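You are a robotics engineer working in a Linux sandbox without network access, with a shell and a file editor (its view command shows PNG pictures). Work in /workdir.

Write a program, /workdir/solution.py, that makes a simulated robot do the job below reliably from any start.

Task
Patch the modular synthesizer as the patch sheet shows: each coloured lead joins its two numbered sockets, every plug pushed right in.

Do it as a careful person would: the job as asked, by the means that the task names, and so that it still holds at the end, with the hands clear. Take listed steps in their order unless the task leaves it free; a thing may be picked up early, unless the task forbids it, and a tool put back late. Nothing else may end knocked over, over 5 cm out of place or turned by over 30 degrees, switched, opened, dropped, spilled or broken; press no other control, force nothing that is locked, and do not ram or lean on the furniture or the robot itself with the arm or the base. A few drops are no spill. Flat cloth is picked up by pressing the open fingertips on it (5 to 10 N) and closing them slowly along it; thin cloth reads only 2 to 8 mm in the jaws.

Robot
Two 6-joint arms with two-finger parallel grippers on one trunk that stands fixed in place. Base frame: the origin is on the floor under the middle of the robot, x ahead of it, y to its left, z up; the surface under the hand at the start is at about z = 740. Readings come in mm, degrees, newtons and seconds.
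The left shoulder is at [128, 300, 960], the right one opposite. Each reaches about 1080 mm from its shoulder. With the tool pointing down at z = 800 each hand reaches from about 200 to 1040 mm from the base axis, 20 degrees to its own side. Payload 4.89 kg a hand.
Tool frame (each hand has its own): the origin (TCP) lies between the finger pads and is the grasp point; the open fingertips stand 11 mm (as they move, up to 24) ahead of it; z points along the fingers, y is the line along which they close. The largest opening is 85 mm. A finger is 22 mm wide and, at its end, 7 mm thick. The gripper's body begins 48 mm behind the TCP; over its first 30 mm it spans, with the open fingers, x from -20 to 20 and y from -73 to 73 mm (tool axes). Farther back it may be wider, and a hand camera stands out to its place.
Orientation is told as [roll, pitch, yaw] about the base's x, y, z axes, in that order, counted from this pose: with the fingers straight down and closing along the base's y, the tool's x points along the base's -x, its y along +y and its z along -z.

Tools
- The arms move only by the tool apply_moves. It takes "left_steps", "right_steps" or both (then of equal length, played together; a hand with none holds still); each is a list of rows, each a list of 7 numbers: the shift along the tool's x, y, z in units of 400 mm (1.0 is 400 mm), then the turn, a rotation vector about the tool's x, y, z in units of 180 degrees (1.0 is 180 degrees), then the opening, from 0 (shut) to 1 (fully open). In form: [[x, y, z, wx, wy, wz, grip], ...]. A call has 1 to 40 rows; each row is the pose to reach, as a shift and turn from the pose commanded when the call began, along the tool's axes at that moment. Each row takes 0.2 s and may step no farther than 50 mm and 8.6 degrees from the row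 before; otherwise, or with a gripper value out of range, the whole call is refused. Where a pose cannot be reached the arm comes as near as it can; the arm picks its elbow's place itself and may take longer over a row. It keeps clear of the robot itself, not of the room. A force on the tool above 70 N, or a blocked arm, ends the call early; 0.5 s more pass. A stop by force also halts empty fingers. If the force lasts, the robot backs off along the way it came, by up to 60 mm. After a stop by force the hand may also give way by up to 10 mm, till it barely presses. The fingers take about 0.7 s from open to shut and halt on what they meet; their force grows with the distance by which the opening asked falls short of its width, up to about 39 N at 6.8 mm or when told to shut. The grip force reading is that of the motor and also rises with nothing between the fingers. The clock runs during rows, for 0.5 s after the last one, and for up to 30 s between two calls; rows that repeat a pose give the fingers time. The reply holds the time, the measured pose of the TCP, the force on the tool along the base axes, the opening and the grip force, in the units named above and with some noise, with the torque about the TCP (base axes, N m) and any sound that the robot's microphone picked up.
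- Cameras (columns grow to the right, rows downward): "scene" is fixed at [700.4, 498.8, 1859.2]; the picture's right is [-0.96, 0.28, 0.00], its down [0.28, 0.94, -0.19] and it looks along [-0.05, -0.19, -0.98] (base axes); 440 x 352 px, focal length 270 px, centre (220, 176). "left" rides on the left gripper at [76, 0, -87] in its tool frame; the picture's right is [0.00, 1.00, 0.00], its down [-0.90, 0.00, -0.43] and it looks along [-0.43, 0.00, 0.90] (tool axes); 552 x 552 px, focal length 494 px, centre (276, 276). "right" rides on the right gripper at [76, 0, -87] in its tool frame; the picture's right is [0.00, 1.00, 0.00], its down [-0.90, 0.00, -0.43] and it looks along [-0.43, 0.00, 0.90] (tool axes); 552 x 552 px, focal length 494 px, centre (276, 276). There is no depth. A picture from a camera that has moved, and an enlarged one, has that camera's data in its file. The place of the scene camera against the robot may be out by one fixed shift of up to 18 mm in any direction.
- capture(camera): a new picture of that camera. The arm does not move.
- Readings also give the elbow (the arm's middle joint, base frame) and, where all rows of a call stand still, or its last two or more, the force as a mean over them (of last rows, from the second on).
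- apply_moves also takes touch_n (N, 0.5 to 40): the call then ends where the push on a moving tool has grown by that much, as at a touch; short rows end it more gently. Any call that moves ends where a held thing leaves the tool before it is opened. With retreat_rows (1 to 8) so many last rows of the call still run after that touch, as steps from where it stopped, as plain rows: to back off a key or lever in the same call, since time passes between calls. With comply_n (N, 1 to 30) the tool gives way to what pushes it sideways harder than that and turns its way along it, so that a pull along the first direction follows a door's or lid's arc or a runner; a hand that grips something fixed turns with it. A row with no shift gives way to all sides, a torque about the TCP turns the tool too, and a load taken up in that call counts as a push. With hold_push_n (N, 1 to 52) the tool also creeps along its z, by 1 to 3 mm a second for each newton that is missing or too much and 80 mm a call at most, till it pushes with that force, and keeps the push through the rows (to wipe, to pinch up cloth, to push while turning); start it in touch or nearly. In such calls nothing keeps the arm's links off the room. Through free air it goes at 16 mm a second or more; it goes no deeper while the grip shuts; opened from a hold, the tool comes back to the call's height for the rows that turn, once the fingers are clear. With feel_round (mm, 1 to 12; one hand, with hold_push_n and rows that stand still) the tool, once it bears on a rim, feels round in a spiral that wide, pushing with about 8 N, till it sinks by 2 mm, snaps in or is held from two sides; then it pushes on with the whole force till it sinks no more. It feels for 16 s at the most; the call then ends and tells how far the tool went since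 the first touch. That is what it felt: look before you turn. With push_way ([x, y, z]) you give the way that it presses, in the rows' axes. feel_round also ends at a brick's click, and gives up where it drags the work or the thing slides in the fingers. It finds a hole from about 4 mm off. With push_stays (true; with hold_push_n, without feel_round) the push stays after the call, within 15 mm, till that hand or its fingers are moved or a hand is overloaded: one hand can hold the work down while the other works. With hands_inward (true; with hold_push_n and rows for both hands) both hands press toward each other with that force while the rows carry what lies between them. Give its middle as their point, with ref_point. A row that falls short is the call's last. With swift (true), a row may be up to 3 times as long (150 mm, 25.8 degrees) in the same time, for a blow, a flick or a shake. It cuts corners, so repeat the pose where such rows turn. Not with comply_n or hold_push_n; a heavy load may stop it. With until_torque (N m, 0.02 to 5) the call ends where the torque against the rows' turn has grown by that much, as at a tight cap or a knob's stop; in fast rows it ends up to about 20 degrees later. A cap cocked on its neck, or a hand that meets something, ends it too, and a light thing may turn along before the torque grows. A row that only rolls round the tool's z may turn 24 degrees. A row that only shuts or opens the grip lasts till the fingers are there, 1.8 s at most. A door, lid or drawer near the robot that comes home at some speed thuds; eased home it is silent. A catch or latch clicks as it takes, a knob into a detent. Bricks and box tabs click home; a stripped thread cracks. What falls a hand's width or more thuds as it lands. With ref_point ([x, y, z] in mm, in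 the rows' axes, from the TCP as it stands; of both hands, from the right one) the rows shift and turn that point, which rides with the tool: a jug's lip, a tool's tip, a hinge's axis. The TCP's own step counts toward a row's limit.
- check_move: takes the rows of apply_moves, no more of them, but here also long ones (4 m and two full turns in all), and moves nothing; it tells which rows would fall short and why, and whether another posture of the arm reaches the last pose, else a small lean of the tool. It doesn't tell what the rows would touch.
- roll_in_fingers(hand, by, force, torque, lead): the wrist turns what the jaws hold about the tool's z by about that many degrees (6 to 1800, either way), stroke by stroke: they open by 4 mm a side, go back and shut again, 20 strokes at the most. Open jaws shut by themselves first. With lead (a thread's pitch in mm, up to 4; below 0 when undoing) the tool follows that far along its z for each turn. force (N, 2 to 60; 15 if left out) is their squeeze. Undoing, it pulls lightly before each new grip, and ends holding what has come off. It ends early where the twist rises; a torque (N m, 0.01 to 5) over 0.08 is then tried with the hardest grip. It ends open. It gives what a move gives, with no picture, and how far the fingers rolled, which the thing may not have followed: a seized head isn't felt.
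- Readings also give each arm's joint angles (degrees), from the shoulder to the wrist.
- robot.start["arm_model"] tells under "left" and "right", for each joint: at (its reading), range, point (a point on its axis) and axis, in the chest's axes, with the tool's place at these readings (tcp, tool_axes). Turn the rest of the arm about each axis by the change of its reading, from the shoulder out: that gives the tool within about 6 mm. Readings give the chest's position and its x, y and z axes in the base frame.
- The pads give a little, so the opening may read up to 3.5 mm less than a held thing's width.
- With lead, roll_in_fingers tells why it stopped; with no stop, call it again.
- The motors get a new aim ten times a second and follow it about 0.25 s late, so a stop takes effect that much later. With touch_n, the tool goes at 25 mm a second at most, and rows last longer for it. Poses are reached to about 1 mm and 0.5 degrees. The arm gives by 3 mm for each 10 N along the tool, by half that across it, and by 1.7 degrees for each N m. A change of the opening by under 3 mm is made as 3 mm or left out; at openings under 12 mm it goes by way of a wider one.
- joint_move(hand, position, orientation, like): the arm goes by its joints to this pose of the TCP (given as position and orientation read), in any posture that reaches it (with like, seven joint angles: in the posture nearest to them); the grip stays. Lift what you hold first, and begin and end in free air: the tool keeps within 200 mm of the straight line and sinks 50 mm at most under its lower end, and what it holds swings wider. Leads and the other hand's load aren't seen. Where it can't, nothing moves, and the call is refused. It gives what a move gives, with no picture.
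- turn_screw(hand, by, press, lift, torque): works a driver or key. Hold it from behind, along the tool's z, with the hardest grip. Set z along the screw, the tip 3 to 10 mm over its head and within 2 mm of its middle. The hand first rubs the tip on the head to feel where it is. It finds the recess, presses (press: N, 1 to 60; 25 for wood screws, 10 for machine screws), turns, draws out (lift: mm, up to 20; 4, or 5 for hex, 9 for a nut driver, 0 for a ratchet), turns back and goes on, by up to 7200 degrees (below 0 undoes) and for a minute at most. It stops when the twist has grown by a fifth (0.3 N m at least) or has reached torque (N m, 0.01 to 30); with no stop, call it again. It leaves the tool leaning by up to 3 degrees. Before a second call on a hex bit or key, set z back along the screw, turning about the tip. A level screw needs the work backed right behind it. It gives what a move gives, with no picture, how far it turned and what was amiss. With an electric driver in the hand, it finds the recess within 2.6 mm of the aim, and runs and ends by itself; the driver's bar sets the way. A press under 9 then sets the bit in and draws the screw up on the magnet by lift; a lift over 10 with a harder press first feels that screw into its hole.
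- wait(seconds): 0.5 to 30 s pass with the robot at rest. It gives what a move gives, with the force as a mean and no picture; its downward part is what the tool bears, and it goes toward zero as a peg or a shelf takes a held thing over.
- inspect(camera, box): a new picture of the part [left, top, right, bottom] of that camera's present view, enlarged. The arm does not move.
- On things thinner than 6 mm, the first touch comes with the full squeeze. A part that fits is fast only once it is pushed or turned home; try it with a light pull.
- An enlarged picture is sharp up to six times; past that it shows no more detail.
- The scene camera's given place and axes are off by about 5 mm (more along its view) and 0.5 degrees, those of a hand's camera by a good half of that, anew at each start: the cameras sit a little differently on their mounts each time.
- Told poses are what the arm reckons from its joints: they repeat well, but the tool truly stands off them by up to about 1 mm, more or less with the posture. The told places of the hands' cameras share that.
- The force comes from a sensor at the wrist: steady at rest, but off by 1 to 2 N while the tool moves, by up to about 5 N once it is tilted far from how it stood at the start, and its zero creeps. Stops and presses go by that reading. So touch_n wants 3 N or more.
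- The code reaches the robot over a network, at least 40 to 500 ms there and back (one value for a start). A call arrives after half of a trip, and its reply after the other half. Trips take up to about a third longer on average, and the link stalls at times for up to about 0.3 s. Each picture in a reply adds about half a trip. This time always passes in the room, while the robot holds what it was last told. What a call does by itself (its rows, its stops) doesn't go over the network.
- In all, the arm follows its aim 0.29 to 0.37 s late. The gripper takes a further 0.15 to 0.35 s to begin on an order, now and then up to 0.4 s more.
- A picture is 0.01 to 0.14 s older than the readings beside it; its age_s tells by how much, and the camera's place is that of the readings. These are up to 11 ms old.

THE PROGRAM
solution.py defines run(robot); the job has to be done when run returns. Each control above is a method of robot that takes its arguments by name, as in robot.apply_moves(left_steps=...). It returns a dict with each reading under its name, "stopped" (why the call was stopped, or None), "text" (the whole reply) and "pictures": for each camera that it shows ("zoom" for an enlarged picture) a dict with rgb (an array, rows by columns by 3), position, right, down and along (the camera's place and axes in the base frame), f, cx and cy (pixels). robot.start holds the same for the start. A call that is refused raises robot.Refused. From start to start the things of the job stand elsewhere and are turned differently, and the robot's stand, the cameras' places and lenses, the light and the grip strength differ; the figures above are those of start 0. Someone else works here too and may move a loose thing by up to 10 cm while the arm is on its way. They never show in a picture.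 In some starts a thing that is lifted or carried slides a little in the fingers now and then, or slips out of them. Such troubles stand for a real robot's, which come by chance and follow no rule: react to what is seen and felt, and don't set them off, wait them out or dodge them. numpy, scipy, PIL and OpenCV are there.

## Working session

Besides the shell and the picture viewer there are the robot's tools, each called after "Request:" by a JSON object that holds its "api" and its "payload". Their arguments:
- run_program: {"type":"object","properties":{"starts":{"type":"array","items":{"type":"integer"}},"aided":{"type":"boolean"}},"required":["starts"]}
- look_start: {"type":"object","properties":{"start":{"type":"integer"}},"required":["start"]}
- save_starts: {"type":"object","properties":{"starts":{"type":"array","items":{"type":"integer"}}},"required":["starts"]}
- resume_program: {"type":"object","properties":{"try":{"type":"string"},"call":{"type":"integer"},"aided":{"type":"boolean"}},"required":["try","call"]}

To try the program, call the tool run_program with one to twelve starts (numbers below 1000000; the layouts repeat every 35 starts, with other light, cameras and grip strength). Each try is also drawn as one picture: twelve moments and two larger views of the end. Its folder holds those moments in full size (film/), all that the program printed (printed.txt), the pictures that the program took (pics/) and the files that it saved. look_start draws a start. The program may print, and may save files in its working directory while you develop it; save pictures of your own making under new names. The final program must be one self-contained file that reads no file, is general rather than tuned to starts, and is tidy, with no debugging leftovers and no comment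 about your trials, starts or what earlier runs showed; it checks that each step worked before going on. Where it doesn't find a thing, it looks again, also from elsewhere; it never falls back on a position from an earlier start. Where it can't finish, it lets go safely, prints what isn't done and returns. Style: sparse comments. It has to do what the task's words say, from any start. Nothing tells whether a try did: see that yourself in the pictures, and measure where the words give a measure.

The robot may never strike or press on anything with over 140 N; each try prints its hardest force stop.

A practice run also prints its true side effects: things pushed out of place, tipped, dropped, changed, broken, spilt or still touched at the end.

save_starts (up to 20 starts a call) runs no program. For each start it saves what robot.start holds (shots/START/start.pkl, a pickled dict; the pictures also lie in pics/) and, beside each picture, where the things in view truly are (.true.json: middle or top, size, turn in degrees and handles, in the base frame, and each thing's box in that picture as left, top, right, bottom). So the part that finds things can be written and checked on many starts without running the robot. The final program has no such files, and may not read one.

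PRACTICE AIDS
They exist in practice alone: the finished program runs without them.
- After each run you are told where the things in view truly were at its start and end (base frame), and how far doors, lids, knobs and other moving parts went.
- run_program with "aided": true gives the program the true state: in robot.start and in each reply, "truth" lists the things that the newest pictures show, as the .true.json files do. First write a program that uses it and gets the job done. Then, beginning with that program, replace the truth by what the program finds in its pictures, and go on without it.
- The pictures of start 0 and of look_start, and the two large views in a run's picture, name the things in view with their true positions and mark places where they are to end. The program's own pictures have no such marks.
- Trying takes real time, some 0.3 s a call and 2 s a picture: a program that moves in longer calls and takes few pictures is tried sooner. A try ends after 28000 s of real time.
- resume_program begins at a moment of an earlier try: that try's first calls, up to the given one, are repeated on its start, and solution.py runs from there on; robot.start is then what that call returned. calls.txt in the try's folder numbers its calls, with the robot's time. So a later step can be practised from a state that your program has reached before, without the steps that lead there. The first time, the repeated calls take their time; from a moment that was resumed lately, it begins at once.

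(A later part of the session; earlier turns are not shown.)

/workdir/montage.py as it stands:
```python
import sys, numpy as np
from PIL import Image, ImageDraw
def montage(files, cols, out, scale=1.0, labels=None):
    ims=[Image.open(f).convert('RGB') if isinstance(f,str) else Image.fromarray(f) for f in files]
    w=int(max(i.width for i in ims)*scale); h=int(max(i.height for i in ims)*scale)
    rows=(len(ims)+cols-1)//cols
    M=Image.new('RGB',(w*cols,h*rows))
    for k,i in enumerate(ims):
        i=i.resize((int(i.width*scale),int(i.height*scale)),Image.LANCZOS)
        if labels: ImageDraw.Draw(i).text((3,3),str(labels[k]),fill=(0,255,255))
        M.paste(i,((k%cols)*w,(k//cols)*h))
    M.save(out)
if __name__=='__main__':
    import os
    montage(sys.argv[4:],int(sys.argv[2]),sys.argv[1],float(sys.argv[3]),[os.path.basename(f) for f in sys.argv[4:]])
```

View /workdir/view/a.png

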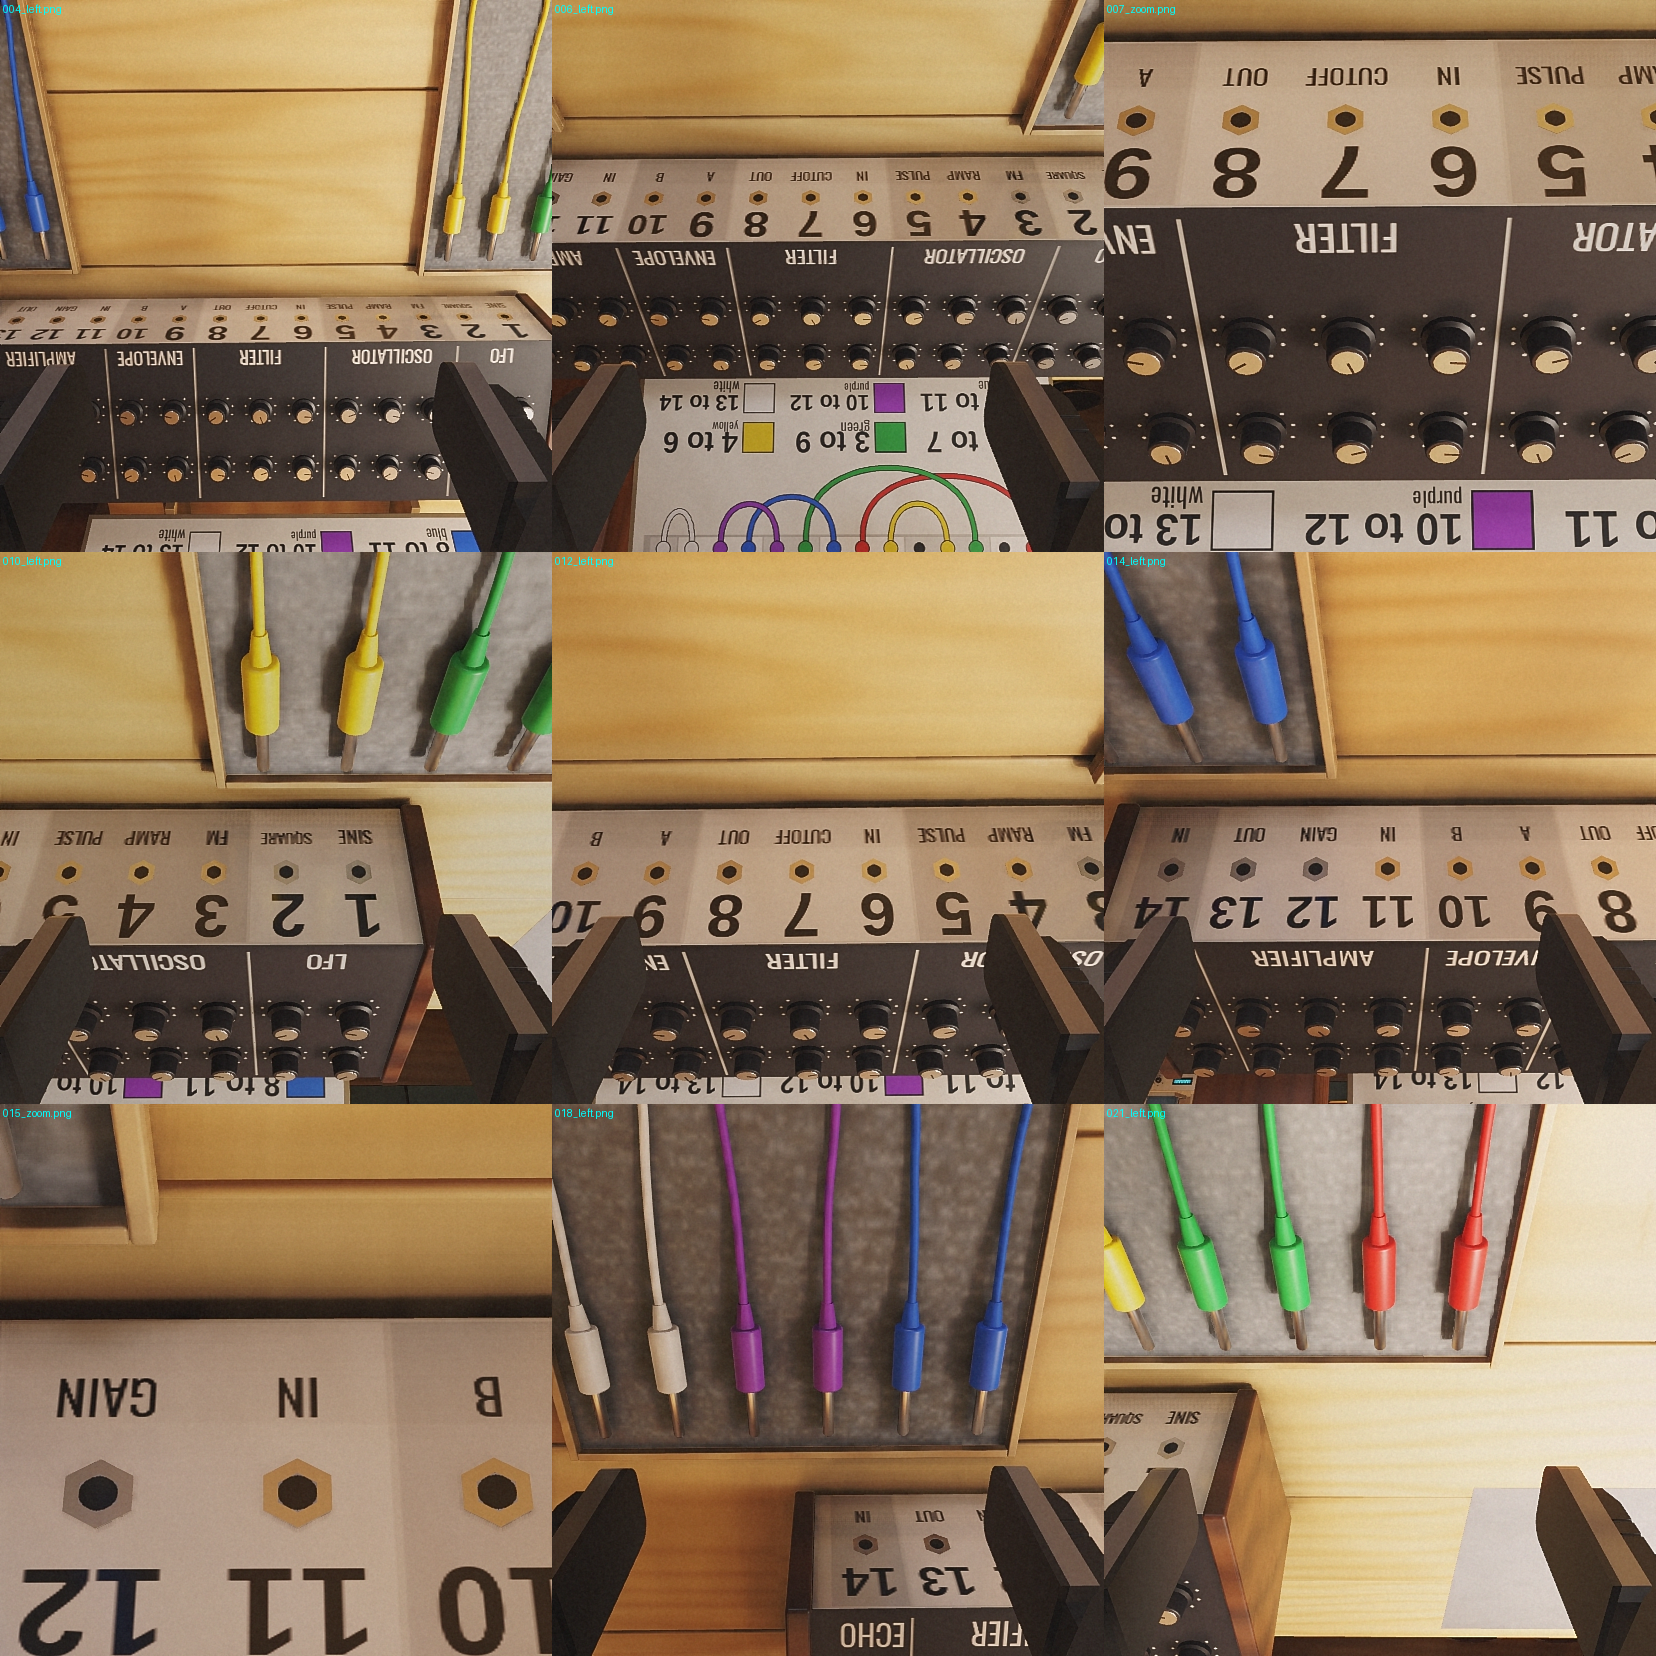

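View /workdir/view/b.png

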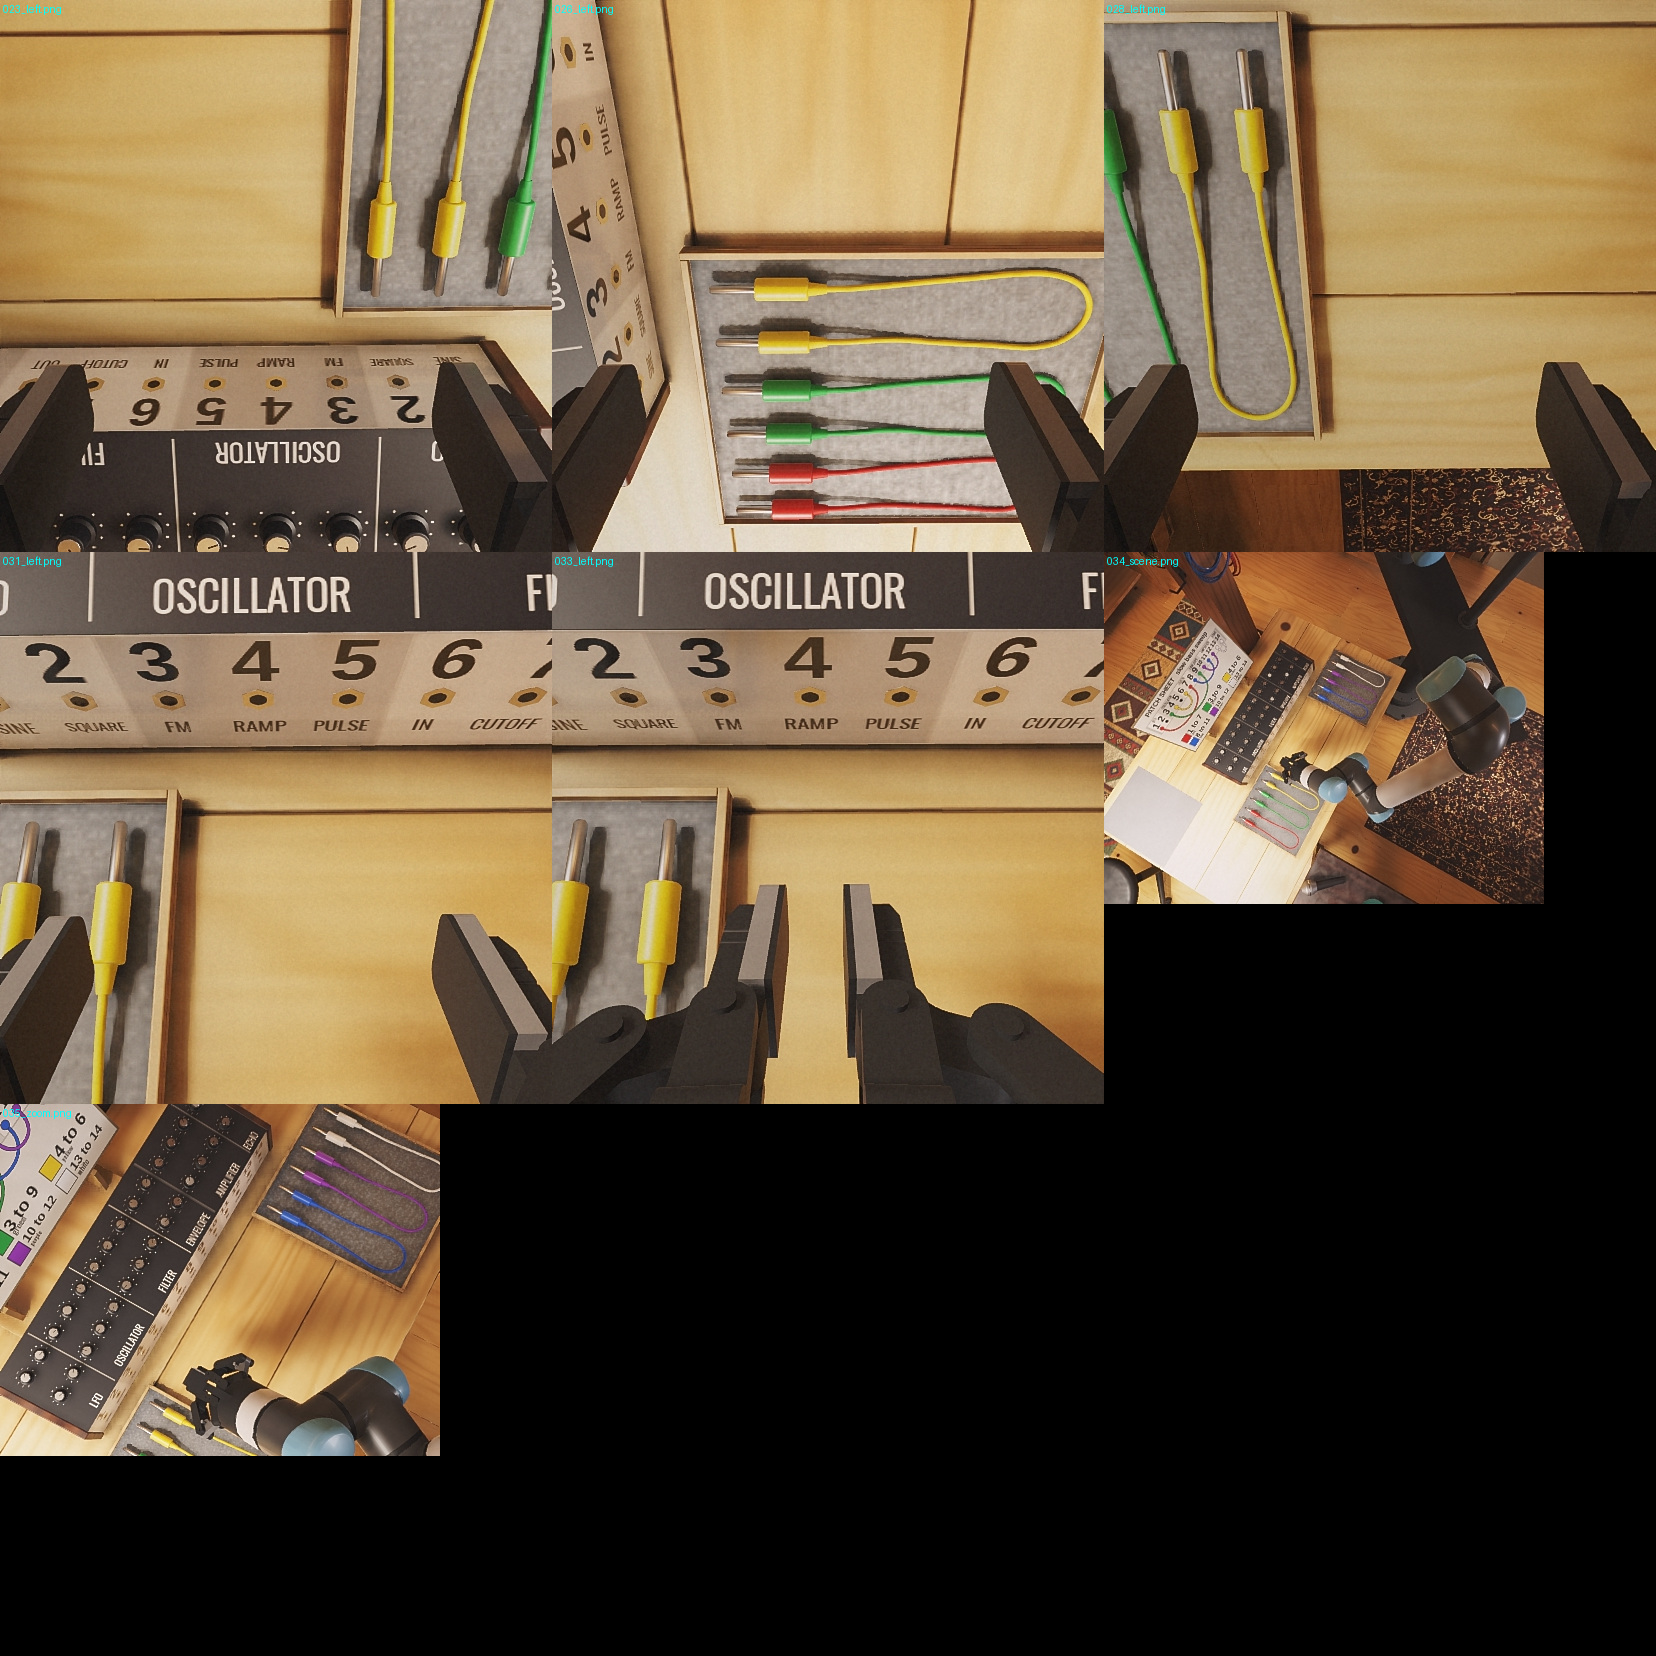

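```bash
cd /workdir; python3 - <<'E'
import pickle, numpy as np, json
np.set_printoptions(precision=2,suppress=True)
L=pickle.load(open('runs/004_start0/explore1.pkl','rb'))
names={}
for i,r in enumerate(L):
    print(i,list(r.keys())[:6] if i<4 else '',list(r['pictures']), len(r.get('truth',[]) or []))
    for t in (r.get('truth') or []):
        if isinstance(t,dict): names.setdefault(t['name'],t)
for k,v in names.items(): print(v)
print(L[2].keys(), L[2]['text'])
E
grep -ho '"name": "[^"]*"' shots/*/pics/*.true.json | sort | uniq -c; grep -h -o '{"name": "right lead tray"[^}]*}' shots/*/pics/*.true.json | head -3
```

```text
0 ['stopped', 'text', 'time_s', 'left_position', 'left_orientation', 'left_wrist_force'] [] 16
1 ['stopped', 'text', 'time_s', 'left_position', 'left_orientation', 'left_wrist_force'] [] 16
2 ['stopped', 'text', 'taken', 'truth', 'pictures'] ['left'] 16
3 ['stopped', 'text', 'time_s', 'left_position', 'left_orientation', 'left_wrist_force'] [] 16
4  ['left'] 16
5  ['zoom'] 16
6  [] 16
7  ['left'] 16
8  [] 16
9  ['left'] 16
10  [] 16
11  ['left'] 16
12  ['zoom'] 16
13  [] 16
14  ['left'] 16
15  [] 16
16  ['left'] 16
17  [] 16
18  ['left'] 16
19  [] 16
20  ['left'] 16
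21  [] 16
22  ['left'] 16
23  [] 16
24  ['left'] 16
25  [] 16
26  ['left'] 16
27  ['scene'] 16
28  ['zoom'] 16
{'name': 'blue synthesizer lead', 'centre': [516.0, 213.0, 749.0], 'corners': [[477.0, 278.0, 748.0], [448.0, 252.0, 748.0], [568.0, 131.0, 753.0], [597.0, 160.0, 753.0]], 'top_z': 753.0}
{'name': 'blue synthesizer plug', 'centre': [623.0, 135.0, 753.0], 'size': [15.0, 15.0, 76.0], 'yaw': -135.0, 'tilt': 90, 'foot_top_z': [746.0, 761.0]}
{'name': 'red synthesizer lead', 'centre': [935.0, 624.0, 749.0], 'corners': [[868.0, 663.0, 748.0], [987.0, 543.0, 753.0], [1016.0, 571.0, 753.0], [895.0, 691.0, 748.0]], 'top_z': 753.0}
{'name': 'red synthesizer plug', 'centre': [1041.0, 546.0, 753.0], 'size': [15.0, 15.0, 76.0], 'yaw': -135.0, 'tilt': 90, 'foot_top_z': [746.0, 761.0]}
{'name': 'purple synthesizer lead', 'centre': [458.0, 155.0, 749.0], 'corners': [[419.0, 221.0, 748.0], [391.0, 194.0, 748.0], [510.0, 73.0, 753.0], [539.0, 102.0, 753.0]], 'top_z': 753.0}
{'name': 'purple synthesizer plug', 'centre': [565.0, 77.0, 753.0], 'size': [15.0, 15.0, 76.0], 'yaw': -135.0, 'tilt': 90, 'foot_top_z': [746.0, 761.0]}
{'name': 'green synthesizer lead', 'centre': [877.0, 566.0, 749.0], 'corners': [[837.0, 633.0, 748.0], [809.0, 605.0, 748.0], [929.0, 485.0, 753.0], [958.0, 513.0, 753.0]], 'top_z': 753.0}
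{'name': 'green synthesizer plug', 'centre': [983.0, 488.0, 753.0], 'size': [15.0, 15.0, 76.0], 'yaw': -135.0, 'tilt': 90, 'foot_top_z': [746.0, 761.0]}
{'name': 'white synthesizer lead', 'centre': [400.0, 97.0, 749.0], 'corners': [[361.0, 164.0, 748.0], [332.0, 136.0, 748.0], [452.0, 15.0, 753.0], [481.0, 44.0, 753.0]], 'top_z': 753.0}
{'name': 'white synthesizer plug', 'centre': [507.0, 19.0, 753.0], 'size': [15.0, 15.0, 76.0], 'yaw': -135.0, 'tilt': 90, 'foot_top_z': [746.0, 761.0]}
{'name': 'yellow synthesizer lead', 'centre': [819.0, 508.0, 749.0], 'corners': [[779.0, 575.0, 748.0], [752.0, 547.0, 748.0], [871.0, 427.0, 753.0], [900.0, 455.0, 753.0]], 'top_z': 753.0}
dict_keys(['stopped', 'text', 'taken', 'truth', 'pictures']) taken
    105 "name": "blue synthesizer lead"
    210 "name": "blue synthesizer plug"
    105 "name": "green synthesizer lead"
    204 "name": "green synthesizer plug"
    105 "name": "purple synthesizer lead"
    210 "name": "purple synthesizer plug"
    105 "name": "red synthesizer lead"
    204 "name": "red synthesizer plug"
      3 "name": "right lead tray"
    105 "name": "white synthesizer lead"
    210 "name": "white synthesizer plug"
    105 "name": "yellow synthesizer lead"
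      6 "name": "yellow synthesizer plug"
{"name": "right lead tray", "centre": [464.0, 109.0, 746.0], "size": [255.0, 290.0, 12.0], "yaw": -133.0, "tilt": 0, "foot_top_z": [740.0, 752.0], "box": [0, 0, 184, 337]}
{"name": "right lead tray", "centre": [464.0, 109.0, 746.0], "size": [255.0, 290.0, 12.0], "yaw": -133.0, "tilt": 0, "foot_top_z": [740.0, 752.0], "box": [177, 0, 552, 315]}
{"name": "right lead tray", "centre": [464.0, 109.0, 746.0], "size": [255.0, 290.0, 12.0], "yaw": -133.0, "tilt": 0, "foot_top_z": [740.0, 752.0], "box": [182, 168, 263, 236]}
```

```bash
cd /workdir; cat > geo.py <<'E'
import numpy as np, cv2, pickle
np.set_printoptions(precision=2,suppress=True,linewidth=200)
def ray(p,uv):
    uv=np.asarray(uv,float)
    d=np.asarray(p['along'])+((uv[...,0:1]-p['cx'])*np.asarray(p['right'])+(uv[...,1:2]-p['cy'])*np.asarray(p['down']))/p['f']
    return d/np.linalg.norm(d,axis=-1,keepdims=True)
def proj(p,X):
    d=np.asarray(X,float)-np.asarray(p['position']); z=d@np.asarray(p['along'])
    return np.stack([p['cx']+p['f']*(d@np.asarray(p['right']))/z,p['cy']+p['f']*(d@np.asarray(p['down']))/z],-1)
def tri(obs):
    A=np.zeros((3,3));b=np.zeros(3)
    for p,uv in obs:
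        d=ray(p,uv);M=np.eye(3)-np.outer(d,d);A+=M;b+=M@np.asarray(p['position'])
    X=np.linalg.solve(A,b)
    return X,[np.round(proj(p,X)-uv,1) for p,uv in obs]
def onz(p,uv,z):
    d=ray(p,uv);o=np.asarray(p['position']);return o+d*((z-o[2])/d[...,2:3])
def onplane(p,uv,q,n):
    d=ray(p,uv);o=np.asarray(p['position']);return o+d*(((q-o)@n)/(d@n))[...,None]
E
python3 - <<'E'
from geo import *
L=pickle.load(open('runs/004_start0/explore1.pkl','rb'))
P={i:list(r['pictures'].values())[0] for i,r in enumerate(L) if r['pictures']}
def hole(p,u,v,r=10):
    g=p['rgb'][v-r:v+r+1,u-r:u+r+1].astype(float).mean(2)
    w=np.clip((np.percentile(g,75)*0.75-g),0,None); w=np.minimum(w,w.max()*.6)
    n,l=cv2.connectedComponents((w>0).astype(np.uint8)); w=w*(l==l[r,r])
    y,x=np.mgrid[-r:r+1,-r:r+1]
    return np.array([u+(w*x).sum()/w.sum()+.5,v+(w*y).sum()/w.sum()+.5])
obs={1:[(7,358,320),(2,495,316)],2:[(7,286,320),(18,398,382),(24,80,149),(4,522,196)],3:[(7,213,320),(18,336,382),(24,169,147),(4,468,196),(9,536,316)],4:[(7,141,320),(18,276,383),(24,258,147),(4,415,196),(9,466,317)],5:[(7,68,321),(18,214,383),(24,347,145),(4,363,197),(9,394,317)],6:[(18,153,384),(24,436,145),(4,311,197),(9,322,318)],8:[(4,207,197),(9,177,319),(11,500,316)],9:[(4,154,198),(9,105,320),(11,428,316)],13:[(11,139,317),(14,383,439)],14:[(11,67,318),(14,313,440)]}
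S={}
for k,o in obs.items():
    X,e=tri([(P[i],hole(P[i],u,v)) for i,u,v in o]); S[k]=X; print(k,X,e)
u=S[9]-S[2]; print(np.linalg.norm(u)/7,np.degrees(np.arctan2(u[1],u[0])))
u/=np.linalg.norm(u); n=np.cross([0,0,1],u); print(n)
p=P[9]
for uv in [(276,256),(276,392)]: print('edge',onplane(p,uv,S[6],n))
p=P[12]
for uv in [(297,356),(297,424),(263,388),(332,388),(278,388),(317,388)]: print(onplane(p,uv,S[9],n), onplane(p,uv,S[9],n)@u)
p=P[20]
for uv in [(157,288),(203,289),(257,290),(277,290),(230,278),(230,302)]: print(onz(p,uv,753.5),onz(p,uv,753.5)@n)
p=P[22]
for uv in [(138,49),(143,109),(149,171),(151,192)]: print(onz(p,uv,753.5),onz(p,uv,753.5)@n)
print(P[9].keys(),[P[9][k] for k in ('position','right','down','along','f','cx','cy')]); print([P[12][k] for k in ('position','right','down','along','f','cx','cy')],P[12]['rgb'].shape)
E
```

```text
1 [nan nan nan] [array([nan, nan]), array([nan, nan])]
2 [955.83 353.47 790.53] [array([1. , 0.5]), array([ 1.9, -1.5]), array([11.4, -1.4]), array([4.3, 0.7])]
3 [931.76 325.09 787.84] [array([ 2. , -1.5]), array([ 1.6, -0.6]), array([12.9, -3.3]), array([2.6, 0.2]), array([4.3, 0.2])]
4 [905.58 297.87 787.3 ] [array([ 2.4, -2.1]), array([ 1.5, -0.5]), array([12.8, -3.5]), array([2.5, 0.4]), array([ 3.6, -0.4])]
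5 [879.23 270.5  786.86] [array([ 2.9, -2.6]), array([ 1.5, -0.3]), array([12.7, -3.8]), array([2.3, 0.4]), array([ 3.1, -0.9])]
6 [854.39 241.17 783.48] [array([2.6, 0.1]), array([ 9.7, -4.9]), array([ 1.6, -0.3]), array([ 1.8, -3.8])]
8 [797.2  188.8  787.73] [array([0.3, 0. ]), array([-0.3, -0.8]), array([-0. ,  0.9])]
9 [770.42 161.87 787.87] [array([0.3, 0.1]), array([-0.3, -0.8]), array([-0. ,  0.8])]
13 [662.39  55.56 788.68] [array([-0.4, -0.7]), array([0.5, 0.8])]
14 [635.77  28.85 788.87] [array([-0.5, -0.7]), array([0.5, 0.9])]
38.091368746592934 -134.0596074581743
[ 0.72 -0.7   0.  ]
edge [836.62 222.81 743.75]
edge [836.44 222.62 826.29]
[717.63 107.32 779.83] -583.9383131100408
[717.57 107.26 794.71] -584.0022781923971
[713.07 102.61 786.9 ] -577.4610065912044
[722.25 112.1  787.  ] -590.6610037661198
[715.07 104.68 786.92] -580.3330047560187
[720.26 110.04 786.98] -587.7938712348357
[924.89 371.93 753.5 ] 405.97666164320134
[904.51 393.26 753.5 ] 376.4975973616685
[880.44 418.27 753.5 ] 341.8105840351552
[871.32 427.36 753.5 ] 328.94166275362505
[886.44 400.17 753.5 ] 358.7121845781501
[899.2  411.98 753.5 ] 359.66483731135924
[924.64 378.31 753.5 ] 401.3638547476072
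[904.33 399.95 753.5 ] 371.7157933841436
[880.74 424.39 753.5 ] 337.77766982953625
[872.17 433.29 753.5 ] 325.4265082743981
dict_keys(['position', 'right', 'down', 'along', 'f', 'cx', 'cy', 'age_s', 'rgb']) [array([674.4, 385.5, 915.8]), array([0.71, 0.7 , 0.  ]), array([ 0.4 , -0.4 ,  0.82]), array([ 0.58, -0.58, -0.57]), 493.7, 276.0, 276.0]
[array([554.5, 266. , 916. ]), array([ 0.71,  0.71, -0.  ]), array([ 0.4 , -0.4 ,  0.83]), array([ 0.58, -0.59, -0.56]), 1362.6, 276.0, 276.0] (552, 552, 3)<stdin>:9: RuntimeWarning: invalid value encountered in scalar divide
```

```bash
cd /workdir; cat > devlib.py <<'E'
import numpy as np, pickle, time
from scipy.spatial.transform import Rotation as Rot
np.set_printoptions(precision=2,suppress=True,linewidth=200)
R0=np.diag([-1.,1,-1]); UP=np.array([0,0,1.])
def rpy2R(o): return Rot.from_euler('xyz',o,degrees=True).as_matrix()@R0
def hv(h): return np.array([np.cos(np.radians(h)),np.sin(np.radians(h)),0])
def toolR(heading,tilt,roll=0):
    n=hv(heading); t=np.radians(tilt); z=n*np.sin(t)-UP*np.cos(t); x=-(n*np.cos(t)+UP*np.sin(t))
    return Rot.from_rotvec(n*np.radians(roll)).as_matrix()@np.c_[x,np.cross(z,x),z]
class Arm:
    def __init__(s,robot,hand):
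        s.robot=robot; s.h=hand; s.r=robot.start; s.g=min(1,s.r[hand+'_finger_gap']/85); s.log=[]
        if 'left_position' not in s.r: s.r=robot.wait(seconds=0.5)
    p=property(lambda s:np.array(s.r[s.h+'_position']))
    R=property(lambda s:rpy2R(s.r[s.h+'_orientation']))
    F=property(lambda s:np.array(s.r[s.h+'_wrist_force']))
    def show(s,tag=''):
        r=s.r;h=s.h
        print(tag,r['time_s'],r[h+'_position'],r[h+'_orientation'],'F',r[h+'_wrist_force'],'T',r[h+'_ft_torque'],'gap',r[h+'_finger_gap'],r[h+'_grasp_force'],r['stopped'],[ (k,v) for k,v in r.items() if 'sound' in k or 'hear' in k or 'mic' in k])
        s.log.append((tag,r))
    def rows(s,rows,tag='',**kw):
        s.r=s.robot.apply_moves(**{s.h+'_steps':[[float(v) for v in x] for x in rows]},**kw); s.show(tag)
    def go(s,p,R=None,g=None,step=40,hold=1,tag='',**kw):
        if g is not None: s.g=g
        while True:
            Rc=s.R; d=Rc.T@(np.array(p)-s.p); w=Rot.from_matrix(Rc.T@R).as_rotvec() if R is not None else np.zeros(3)
            n=max(1,int(np.ceil(max(np.linalg.norm(d)/step,np.degrees(np.linalg.norm(w))/8))))
            rows=[[*(d*k/n/400),*(w*k/n/np.pi),s.g] for k in range(1,n+1)]
            rows=(rows+[rows[-1]]*hold)[:40]
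            s.rows(rows,tag,**kw)
            if n<=40 or s.r['stopped']: break
    def by(s,d,**kw): s.go(s.p+d,**kw)
    def grip(s,g,n=3): s.g=g; s.rows([[0,0,0,0,0,0,g]]*n,'grip')
    def wait(s,t=0.5): s.r=s.robot.wait(seconds=t); s.show('wait')
    def cap(s,tag='',cam=None):
        r=s.robot.capture(camera=cam or s.h); s.log.append((tag,r)); return r['pictures'][cam or s.h]
    def zoom(s,box,tag='',cam=None):
        r=s.robot.inspect(camera=cam or s.h,box=box); s.log.append((tag,r)); return r['pictures']['zoom']
E
cat > exp2.py <<'E'
def run(robot):
    L=Arm(robot,'left'); Rr=Arm(robot,'right')
    try:
        Rr.go([450,-300,1121],R0)
        n=hv(-45); S6=np.array([850.8,243.3,788.]); nn=hv(-44.8); u=np.cross(nn,UP)
        c=np.array([896,401,753.5])-9*n
        R=toolR(-45,30)
        G=c-8*n; G[2]=746+25.85+1
        L.go(G+[0,0,100],R,g=30/85,hold=0); L.wait(); L.wait(); L.wait(); L.cap('above')
        L.go(G+[0,0,100],R); L.wait()
        for k in range(3): L.by(u*0.3)
        for k in range(3): L.by(-u*0.3)
        L.go(G+[0,0,25],R); L.cap('above25')
        L.go(G+[0,0,4],R,step=8); L.cap('above4')
        L.by([0,0,-8],step=0.7,touch_n=3,tag='touch'); print(L.r['text']); L.wait()
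        L.by([0,0,1.0]); L.cap('down')
        L.grip(0); print(L.r['text']); L.cap('closed')
        L.by([0,0,35],step=10); L.cap('lift'); L.zoom([176,250,376,450])
        off=n*55+UP*(-19.5)
        L.go(S6-off-nn*40,toolR(-44.8,30),step=20); L.cap('front40'); L.zoom([176,250,376,450])
        L.go(S6-off-nn*8,toolR(-44.8,30),step=10); L.cap('front8'); L.zoom([176,250,376,450])
        L.cap('scene','scene')
    finally:
        pickle.dump(L.log,open('log.pkl','wb'))
E
cat devlib.py exp2.py > solution.py
```

```text
(no output)
```

Request:
{"api": "run_program", "payload": {"starts": [0], "aided": true}}

```text
start 0: the program ran to its end; ended at 39 s after 34 calls; force stops 0; side effects: modular yellow b is still touched; picture: runs/005_start0/film.png
truly, at the start (base frame, mm): blue synthesizer lead middle [516.0, 213.0, 749.0]; blue synthesizer plug middle [623.0, 135.0, 753.0], turned -135.0 degrees; blue synthesizer plug middle [594.0, 106.0, 753.0], turned -135.0 degrees; red synthesizer lead middle [935.0, 624.0, 749.0]; red synthesizer plug middle [1041.0, 546.0, 753.0], turned -135.0 degrees; red synthesizer plug middle [1012.0, 517.0, 753.0], turned -135.0 degrees; purple synthesizer lead middle [458.0, 155.0, 749.0]; purple synthesizer plug middle [565.0, 77.0, 753.0], turned -135.0 degrees; purple synthesizer plug middle [536.0, 48.0, 753.0], turned -135.0 degrees; green synthesizer lead middle [877.0, 566.0, 749.0]; green synthesizer plug middle [983.0, 488.0, 753.0], turned -135.0 degrees; green synthesizer plug middle [954.0, 459.0, 753.0], turned -135.0 degrees; white synthesizer lead middle [400.0, 97.0, 749.0]; white synthesizer plug middle [507.0, 19.0, 753.0], turned -135.0 degrees; white synthesizer plug middle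 [478.0, -10.0, 753.0], turned -135.0 degrees; yellow synthesizer lead middle [819.0, 508.0, 749.0]
truly, at the end (base frame, mm): blue synthesizer lead middle [516.0, 213.0, 749.0]; blue synthesizer plug middle [623.0, 135.0, 753.0], turned -135.0 degrees; blue synthesizer plug middle [594.0, 106.0, 753.0], turned -135.0 degrees; red synthesizer lead middle [935.0, 624.0, 749.0]; red synthesizer plug middle [1041.0, 546.0, 753.0], turned -135.0 degrees; red synthesizer plug middle [1012.0, 517.0, 753.0], turned -135.0 degrees; purple synthesizer lead middle [458.0, 155.0, 749.0]; purple synthesizer plug middle [565.0, 77.0, 753.0], turned -135.0 degrees; purple synthesizer plug middle [536.0, 48.0, 753.0], turned -135.0 degrees; green synthesizer lead middle [877.0, 566.0, 749.0]; green synthesizer plug middle [983.0, 488.0, 753.0], turned -135.0 degrees; green synthesizer plug middle [954.0, 459.0, 753.0], turned -135.0 degrees; white synthesizer lead middle [400.0, 97.0, 749.0]; white synthesizer plug middle [507.0, 19.0, 753.0], turned -135.0 degrees; white synthesizer plug middle [478.0, -10.0, 753.0], turned -135.0 degrees; yellow synthesizer lead middle [770.0, 420.0, 756.0]
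 the row's line, as far along as the tool got []
time_s: 25.5
left_position: [884.1, 412.7, 777.6]
left_orientation: [-0.3, -29.9, -45.2]
left_wrist_force: [0.5, -0.7, 0.6]
left_ft_torque: [-0.01, 0.02, 0.0]
left_finger_gap: 30.4
left_grasp_force: 0.1
left_joint angles: [-16.5, 52.8, 0.0, 77.9, 145.7, 63.8, -58.2]
left_elbow: [386.9, 509.2, 1217.2]
right_position: [449.2, -299.9, 1120.9]
right_orientation: [0.0, -0.1, 0.1]
right_wrist_force: [-0.6, -0.3, 0.2]
right_ft_torque: [0.04, -0.07, 0.01]
right_finger_gap: 85.2
right_grasp_force: 0.1
right_joint angles: [-2.1, -14.6, 0.0, 105.8, 91.3, 90.0, -2.1]
right_elbow: [-47.0, -409.0, 1371.0]
left joints allow a turn about the tool's z of: [110.0, -230.0]
chest position: [-0.0, -0.1, 960.1]
chest axes: [[1.0, 0.0, 0.0], [0.0, 1.0, 0.0], [0.0, 0.0, 1.0]]
stopped in row 5 (left hand): the force on the tool changed by as much as was asked; the commanded pose now lies on the row's line, as far along as the tool got
wait 26.7 [884.1, 412.7, 777.6] [-0.2, -29.9, -45.3] F [-0.1, -0.3, 0.0] T [-0.01, 0.01, -0.01] gap 30.4 0.1 None []
 27.9 [884.5, 412.6, 778.6] [-0.2, -29.9, -45.3] F [-0.1, 0.2, -0.6] T [-0.04, -0.01, -0.04] gap 30.4 0.1 None []
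grip 30.3 [884.6, 412.6, 778.6] [-0.2, -29.9, -45.3] F [0.1, 0.1, -0.7] T [-0.03, 0.0, -0.04] gap 14.8 39.1 None []
time_s: 30.3
left_position: [884.6, 412.6, 778.6]
left_orientation: [-0.2, -29.9, -45.3]
left_wrist_force: [0.1, 0.1, -0.7]
left_mean force: [0.02, 0.17, -0.58]
left_ft_torque: [-0.03, 0.0, -0.04]
left_finger_gap: 14.8
left_grasp_force: 39.1
left_joint angles: [-16.5, 52.7, 0.0, 77.9, 145.7, 63.9, -58.3]
left_elbow: [386.1, 508.9, 1218.0]
right_position: [449.2, -299.9, 1120.9]
right_orientation: [0.0, -0.1, 0.1]
right_wrist_force: [-0.3, -0.2, 0.3]
right_mean force: [-0.36, -0.28, 0.19]
right_ft_torque: [0.03, -0.04, 0.01]
right_finger_gap: 85.2
right_grasp_force: 0.1
right_joint angles: [-2.1, -14.6, 0.0, 105.8, 91.3, 90.0, -2.1]
right_elbow: [-47.0, -409.0, 1371.0]
left joints allow a turn about the tool's z of: [110.0, -230.0]
chest position: [-0.0, -0.1, 960.1]
chest axes: [[1.0, 0.0, 0.0], [0.0, 1.0, 0.0], [0.0, 0.0, 1.0]]
 32.5 [884.5, 412.8, 813.0] [-0.2, -29.9, -45.3] F [-0.3, -0.1, -1.1] T [-0.02, -0.07, -0.01] gap 14.8 38.3 None []
 35.7 [783.2, 310.5, 807.6] [0.0, -30.0, -44.8] F [1.1, -0.3, -1.1] T [0.0, 0.11, -0.08] gap 14.8 39.1 None []
 38.1 [806.6, 287.8, 807.6] [0.0, -30.0, -44.8] F [0.4, 0.5, -1.5] T [-0.13, 0.01, -0.07] gap 14.8 38.9 None []
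```

```bash
cd /workdir; head -20 runs/005_start0/printed.txt | cut -c1-200; python3 montage.py view/a.png 4 0.8 $(ls runs/005_start0/pics/*.png | sed -n 4,16p)
```

```text
 2.4 [449.1, -300.1, 1120.8] [0.1, -0.1, 0.1] F [0.1, 0.5, 0.2] T [-0.08, 0.04, 0.01] gap 85.2 0.1 None []
 6.1 [884.1, 413.0, 872.8] [-0.3, -29.8, -44.9] F [0.2, -0.6, 0.1] T [0.08, 0.03, -0.02] gap 30.4 0.1 None []
wait 7.3 [884.1, 413.2, 872.9] [-0.2, -29.9, -44.8] F [0.4, -0.3, -0.1] T [0.04, 0.06, -0.06] gap 30.4 0.1 None []
wait 8.4 [884.1, 413.2, 872.9] [-0.2, -29.9, -44.8] F [0.1, -0.3, -0.1] T [0.03, 0.02, -0.04] gap 30.4 0.0 None []
wait 9.7 [884.1, 413.2, 872.9] [-0.2, -29.9, -44.8] F [0.2, -0.4, -0.1] T [0.05, 0.02, -0.04] gap 30.4 0.1 None []
 11.3 [884.1, 413.2, 872.9] [-0.2, -29.9, -44.8] F [0.3, -0.6, 0.0] T [0.07, 0.04, -0.03] gap 30.4 0.0 None []
wait 12.4 [884.1, 413.2, 872.9] [-0.2, -29.9, -44.8] F [0.2, -0.4, -0.1] T [0.05, 0.03, -0.04] gap 30.4 0.0 None []
 13.7 [884.1, 413.2, 872.9] [-0.2, -29.9, -44.8] F [0.3, -0.4, 0.1] T [0.06, 0.05, -0.05] gap 30.4 0.0 None []
 15.0 [883.9, 412.1, 872.6] [-0.2, -29.9, -44.8] F [0.5, -0.1, 0.3] T [0.03, 0.08, -0.07] gap 30.4 0.1 None []
 16.2 [882.8, 412.3, 872.7] [-0.2, -29.9, -44.8] F [0.1, -0.2, -0.4] T [0.02, 0.02, -0.04] gap 30.4 0.1 None []
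 17.5 [882.8, 412.3, 872.7] [-0.2, -29.9, -44.8] F [0.2, 0.0, -0.2] T [-0.01, 0.05, -0.06] gap 30.4 0.1 None []
 18.8 [883.7, 413.1, 872.9] [-0.2, -29.9, -44.8] F [0.1, 0.0, -0.3] T [-0.03, 0.01, -0.06] gap 30.4 0.1 None []
 20.0 [883.7, 413.0, 872.9] [-0.2, -29.9, -44.8] F [0.1, -0.3, -0.4] T [0.01, 0.0, -0.04] gap 30.4 0.0 None []
 21.4 [884.3, 413.2, 797.3] [0.6, -30.1, -45.2] F [0.0, -1.2, -0.8] T [0.12, -0.03, 0.04] gap 30.4 0.1 None []
 23.4 [884.2, 412.6, 777.6] [-0.2, -29.9, -45.3] F [0.8, -0.5, 1.2] T [-0.02, 0.04, -0.02] gap 30.4 0.0 None []
touch 25.5 [884.1, 412.7, 777.6] [-0.3, -29.9, -45.2] F [0.5, -0.7, 0.6] T [-0.01, 0.02, 0.0] gap 30.4 0.1 stopped in row 5 (left hand): the force on the tool changed by as much as was asked; the comm
time_s: 25.5
left_position: [884.1, 412.7, 777.6]
left_orientation: [-0.3, -29.9, -45.2]
left_wrist_force: [0.5, -0.7, 0.6]
```

View /workdir/view/a.png

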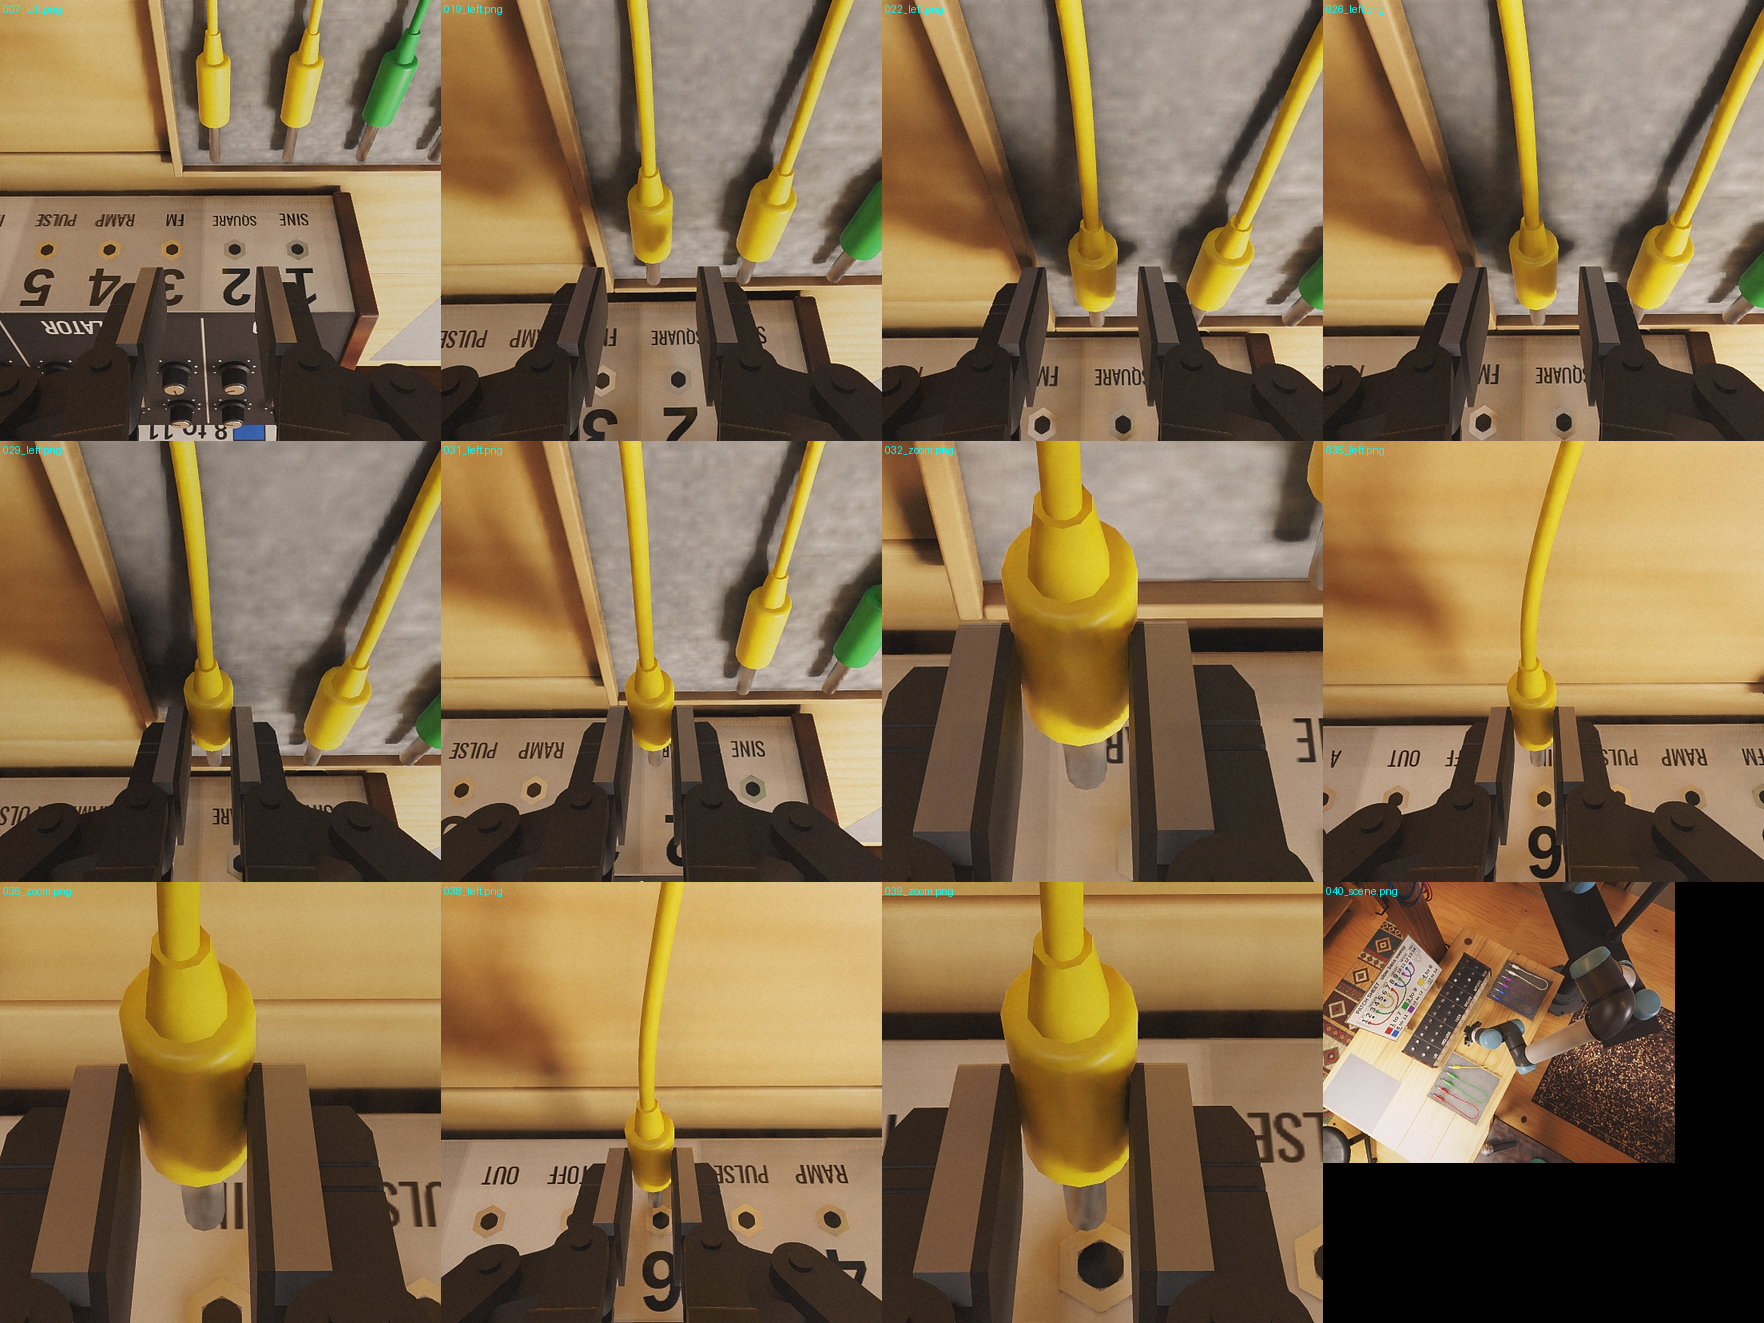

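```bash
cd /workdir; cat > exp3.py <<'E'
def run(robot):
    L=Arm(robot,'left'); Rr=Arm(robot,'right')
    try:
        Rr.go([450,-300,1121],R0)
        n=hv(-45); S6=np.array([850.8,243.3,788.]); nn=hv(-44.8); u=np.cross(nn,UP)
        c=np.array([896,401,753.5])-9*n
        R=toolR(-45,30)
        G=c-8*n; G[2]=746+25.85+1
        L.go(G+[0,0,30],R,g=22/85)
        L.go(G+[0,0,10],R,step=8)
        L.by([0,0,-16],step=1,touch_n=4,tag='touch'); L.wait()
        L.by([0,0,1.0]); L.cap('down')
        L.grip(0); L.cap('closed'); z0=L.p[2]; fw=(c-L.p)@n
        L.by([0,0,35],step=10); L.cap('lift'); L.zoom([176,250,376,450])
        off=n*(47+fw)+UP*(753.5-z0)-u*2
        L.go(S6-off-nn*40,toolR(-44.8,30),step=20); L.cap('front40'); L.zoom([176,250,376,450])
        L.go(S6-off-nn*5,toolR(-44.8,30),step=10); L.cap('front5'); L.zoom([176,250,376,450])
        L.by(nn*12,step=1,touch_n=4,tag='touch'); L.wait(); L.zoom([176,250,376,450])
        way=L.R.T@nn
        L.rows([[0,0,0,0,0,0,0]]*3,'feel',hold_push_n=25,feel_round=4,push_way=[float(v) for v in way]); print(L.r['text'][-500:])
        L.wait(); L.cap('in');L.zoom([176,250,376,450])
        L.grip(22/85); L.cap('open')
        L.by([0,0,50],step=10); L.cap('up')
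        L.by([0,0,50],R=toolR(-45,0)); L.cap('up')
        L.zoom([130,150,230,250],cam='scene')
    finally:
        pickle.dump(L.log,open('log.pkl','wb'))
E
cat devlib.py exp3.py > solution.py
```

```text
(no output)
```

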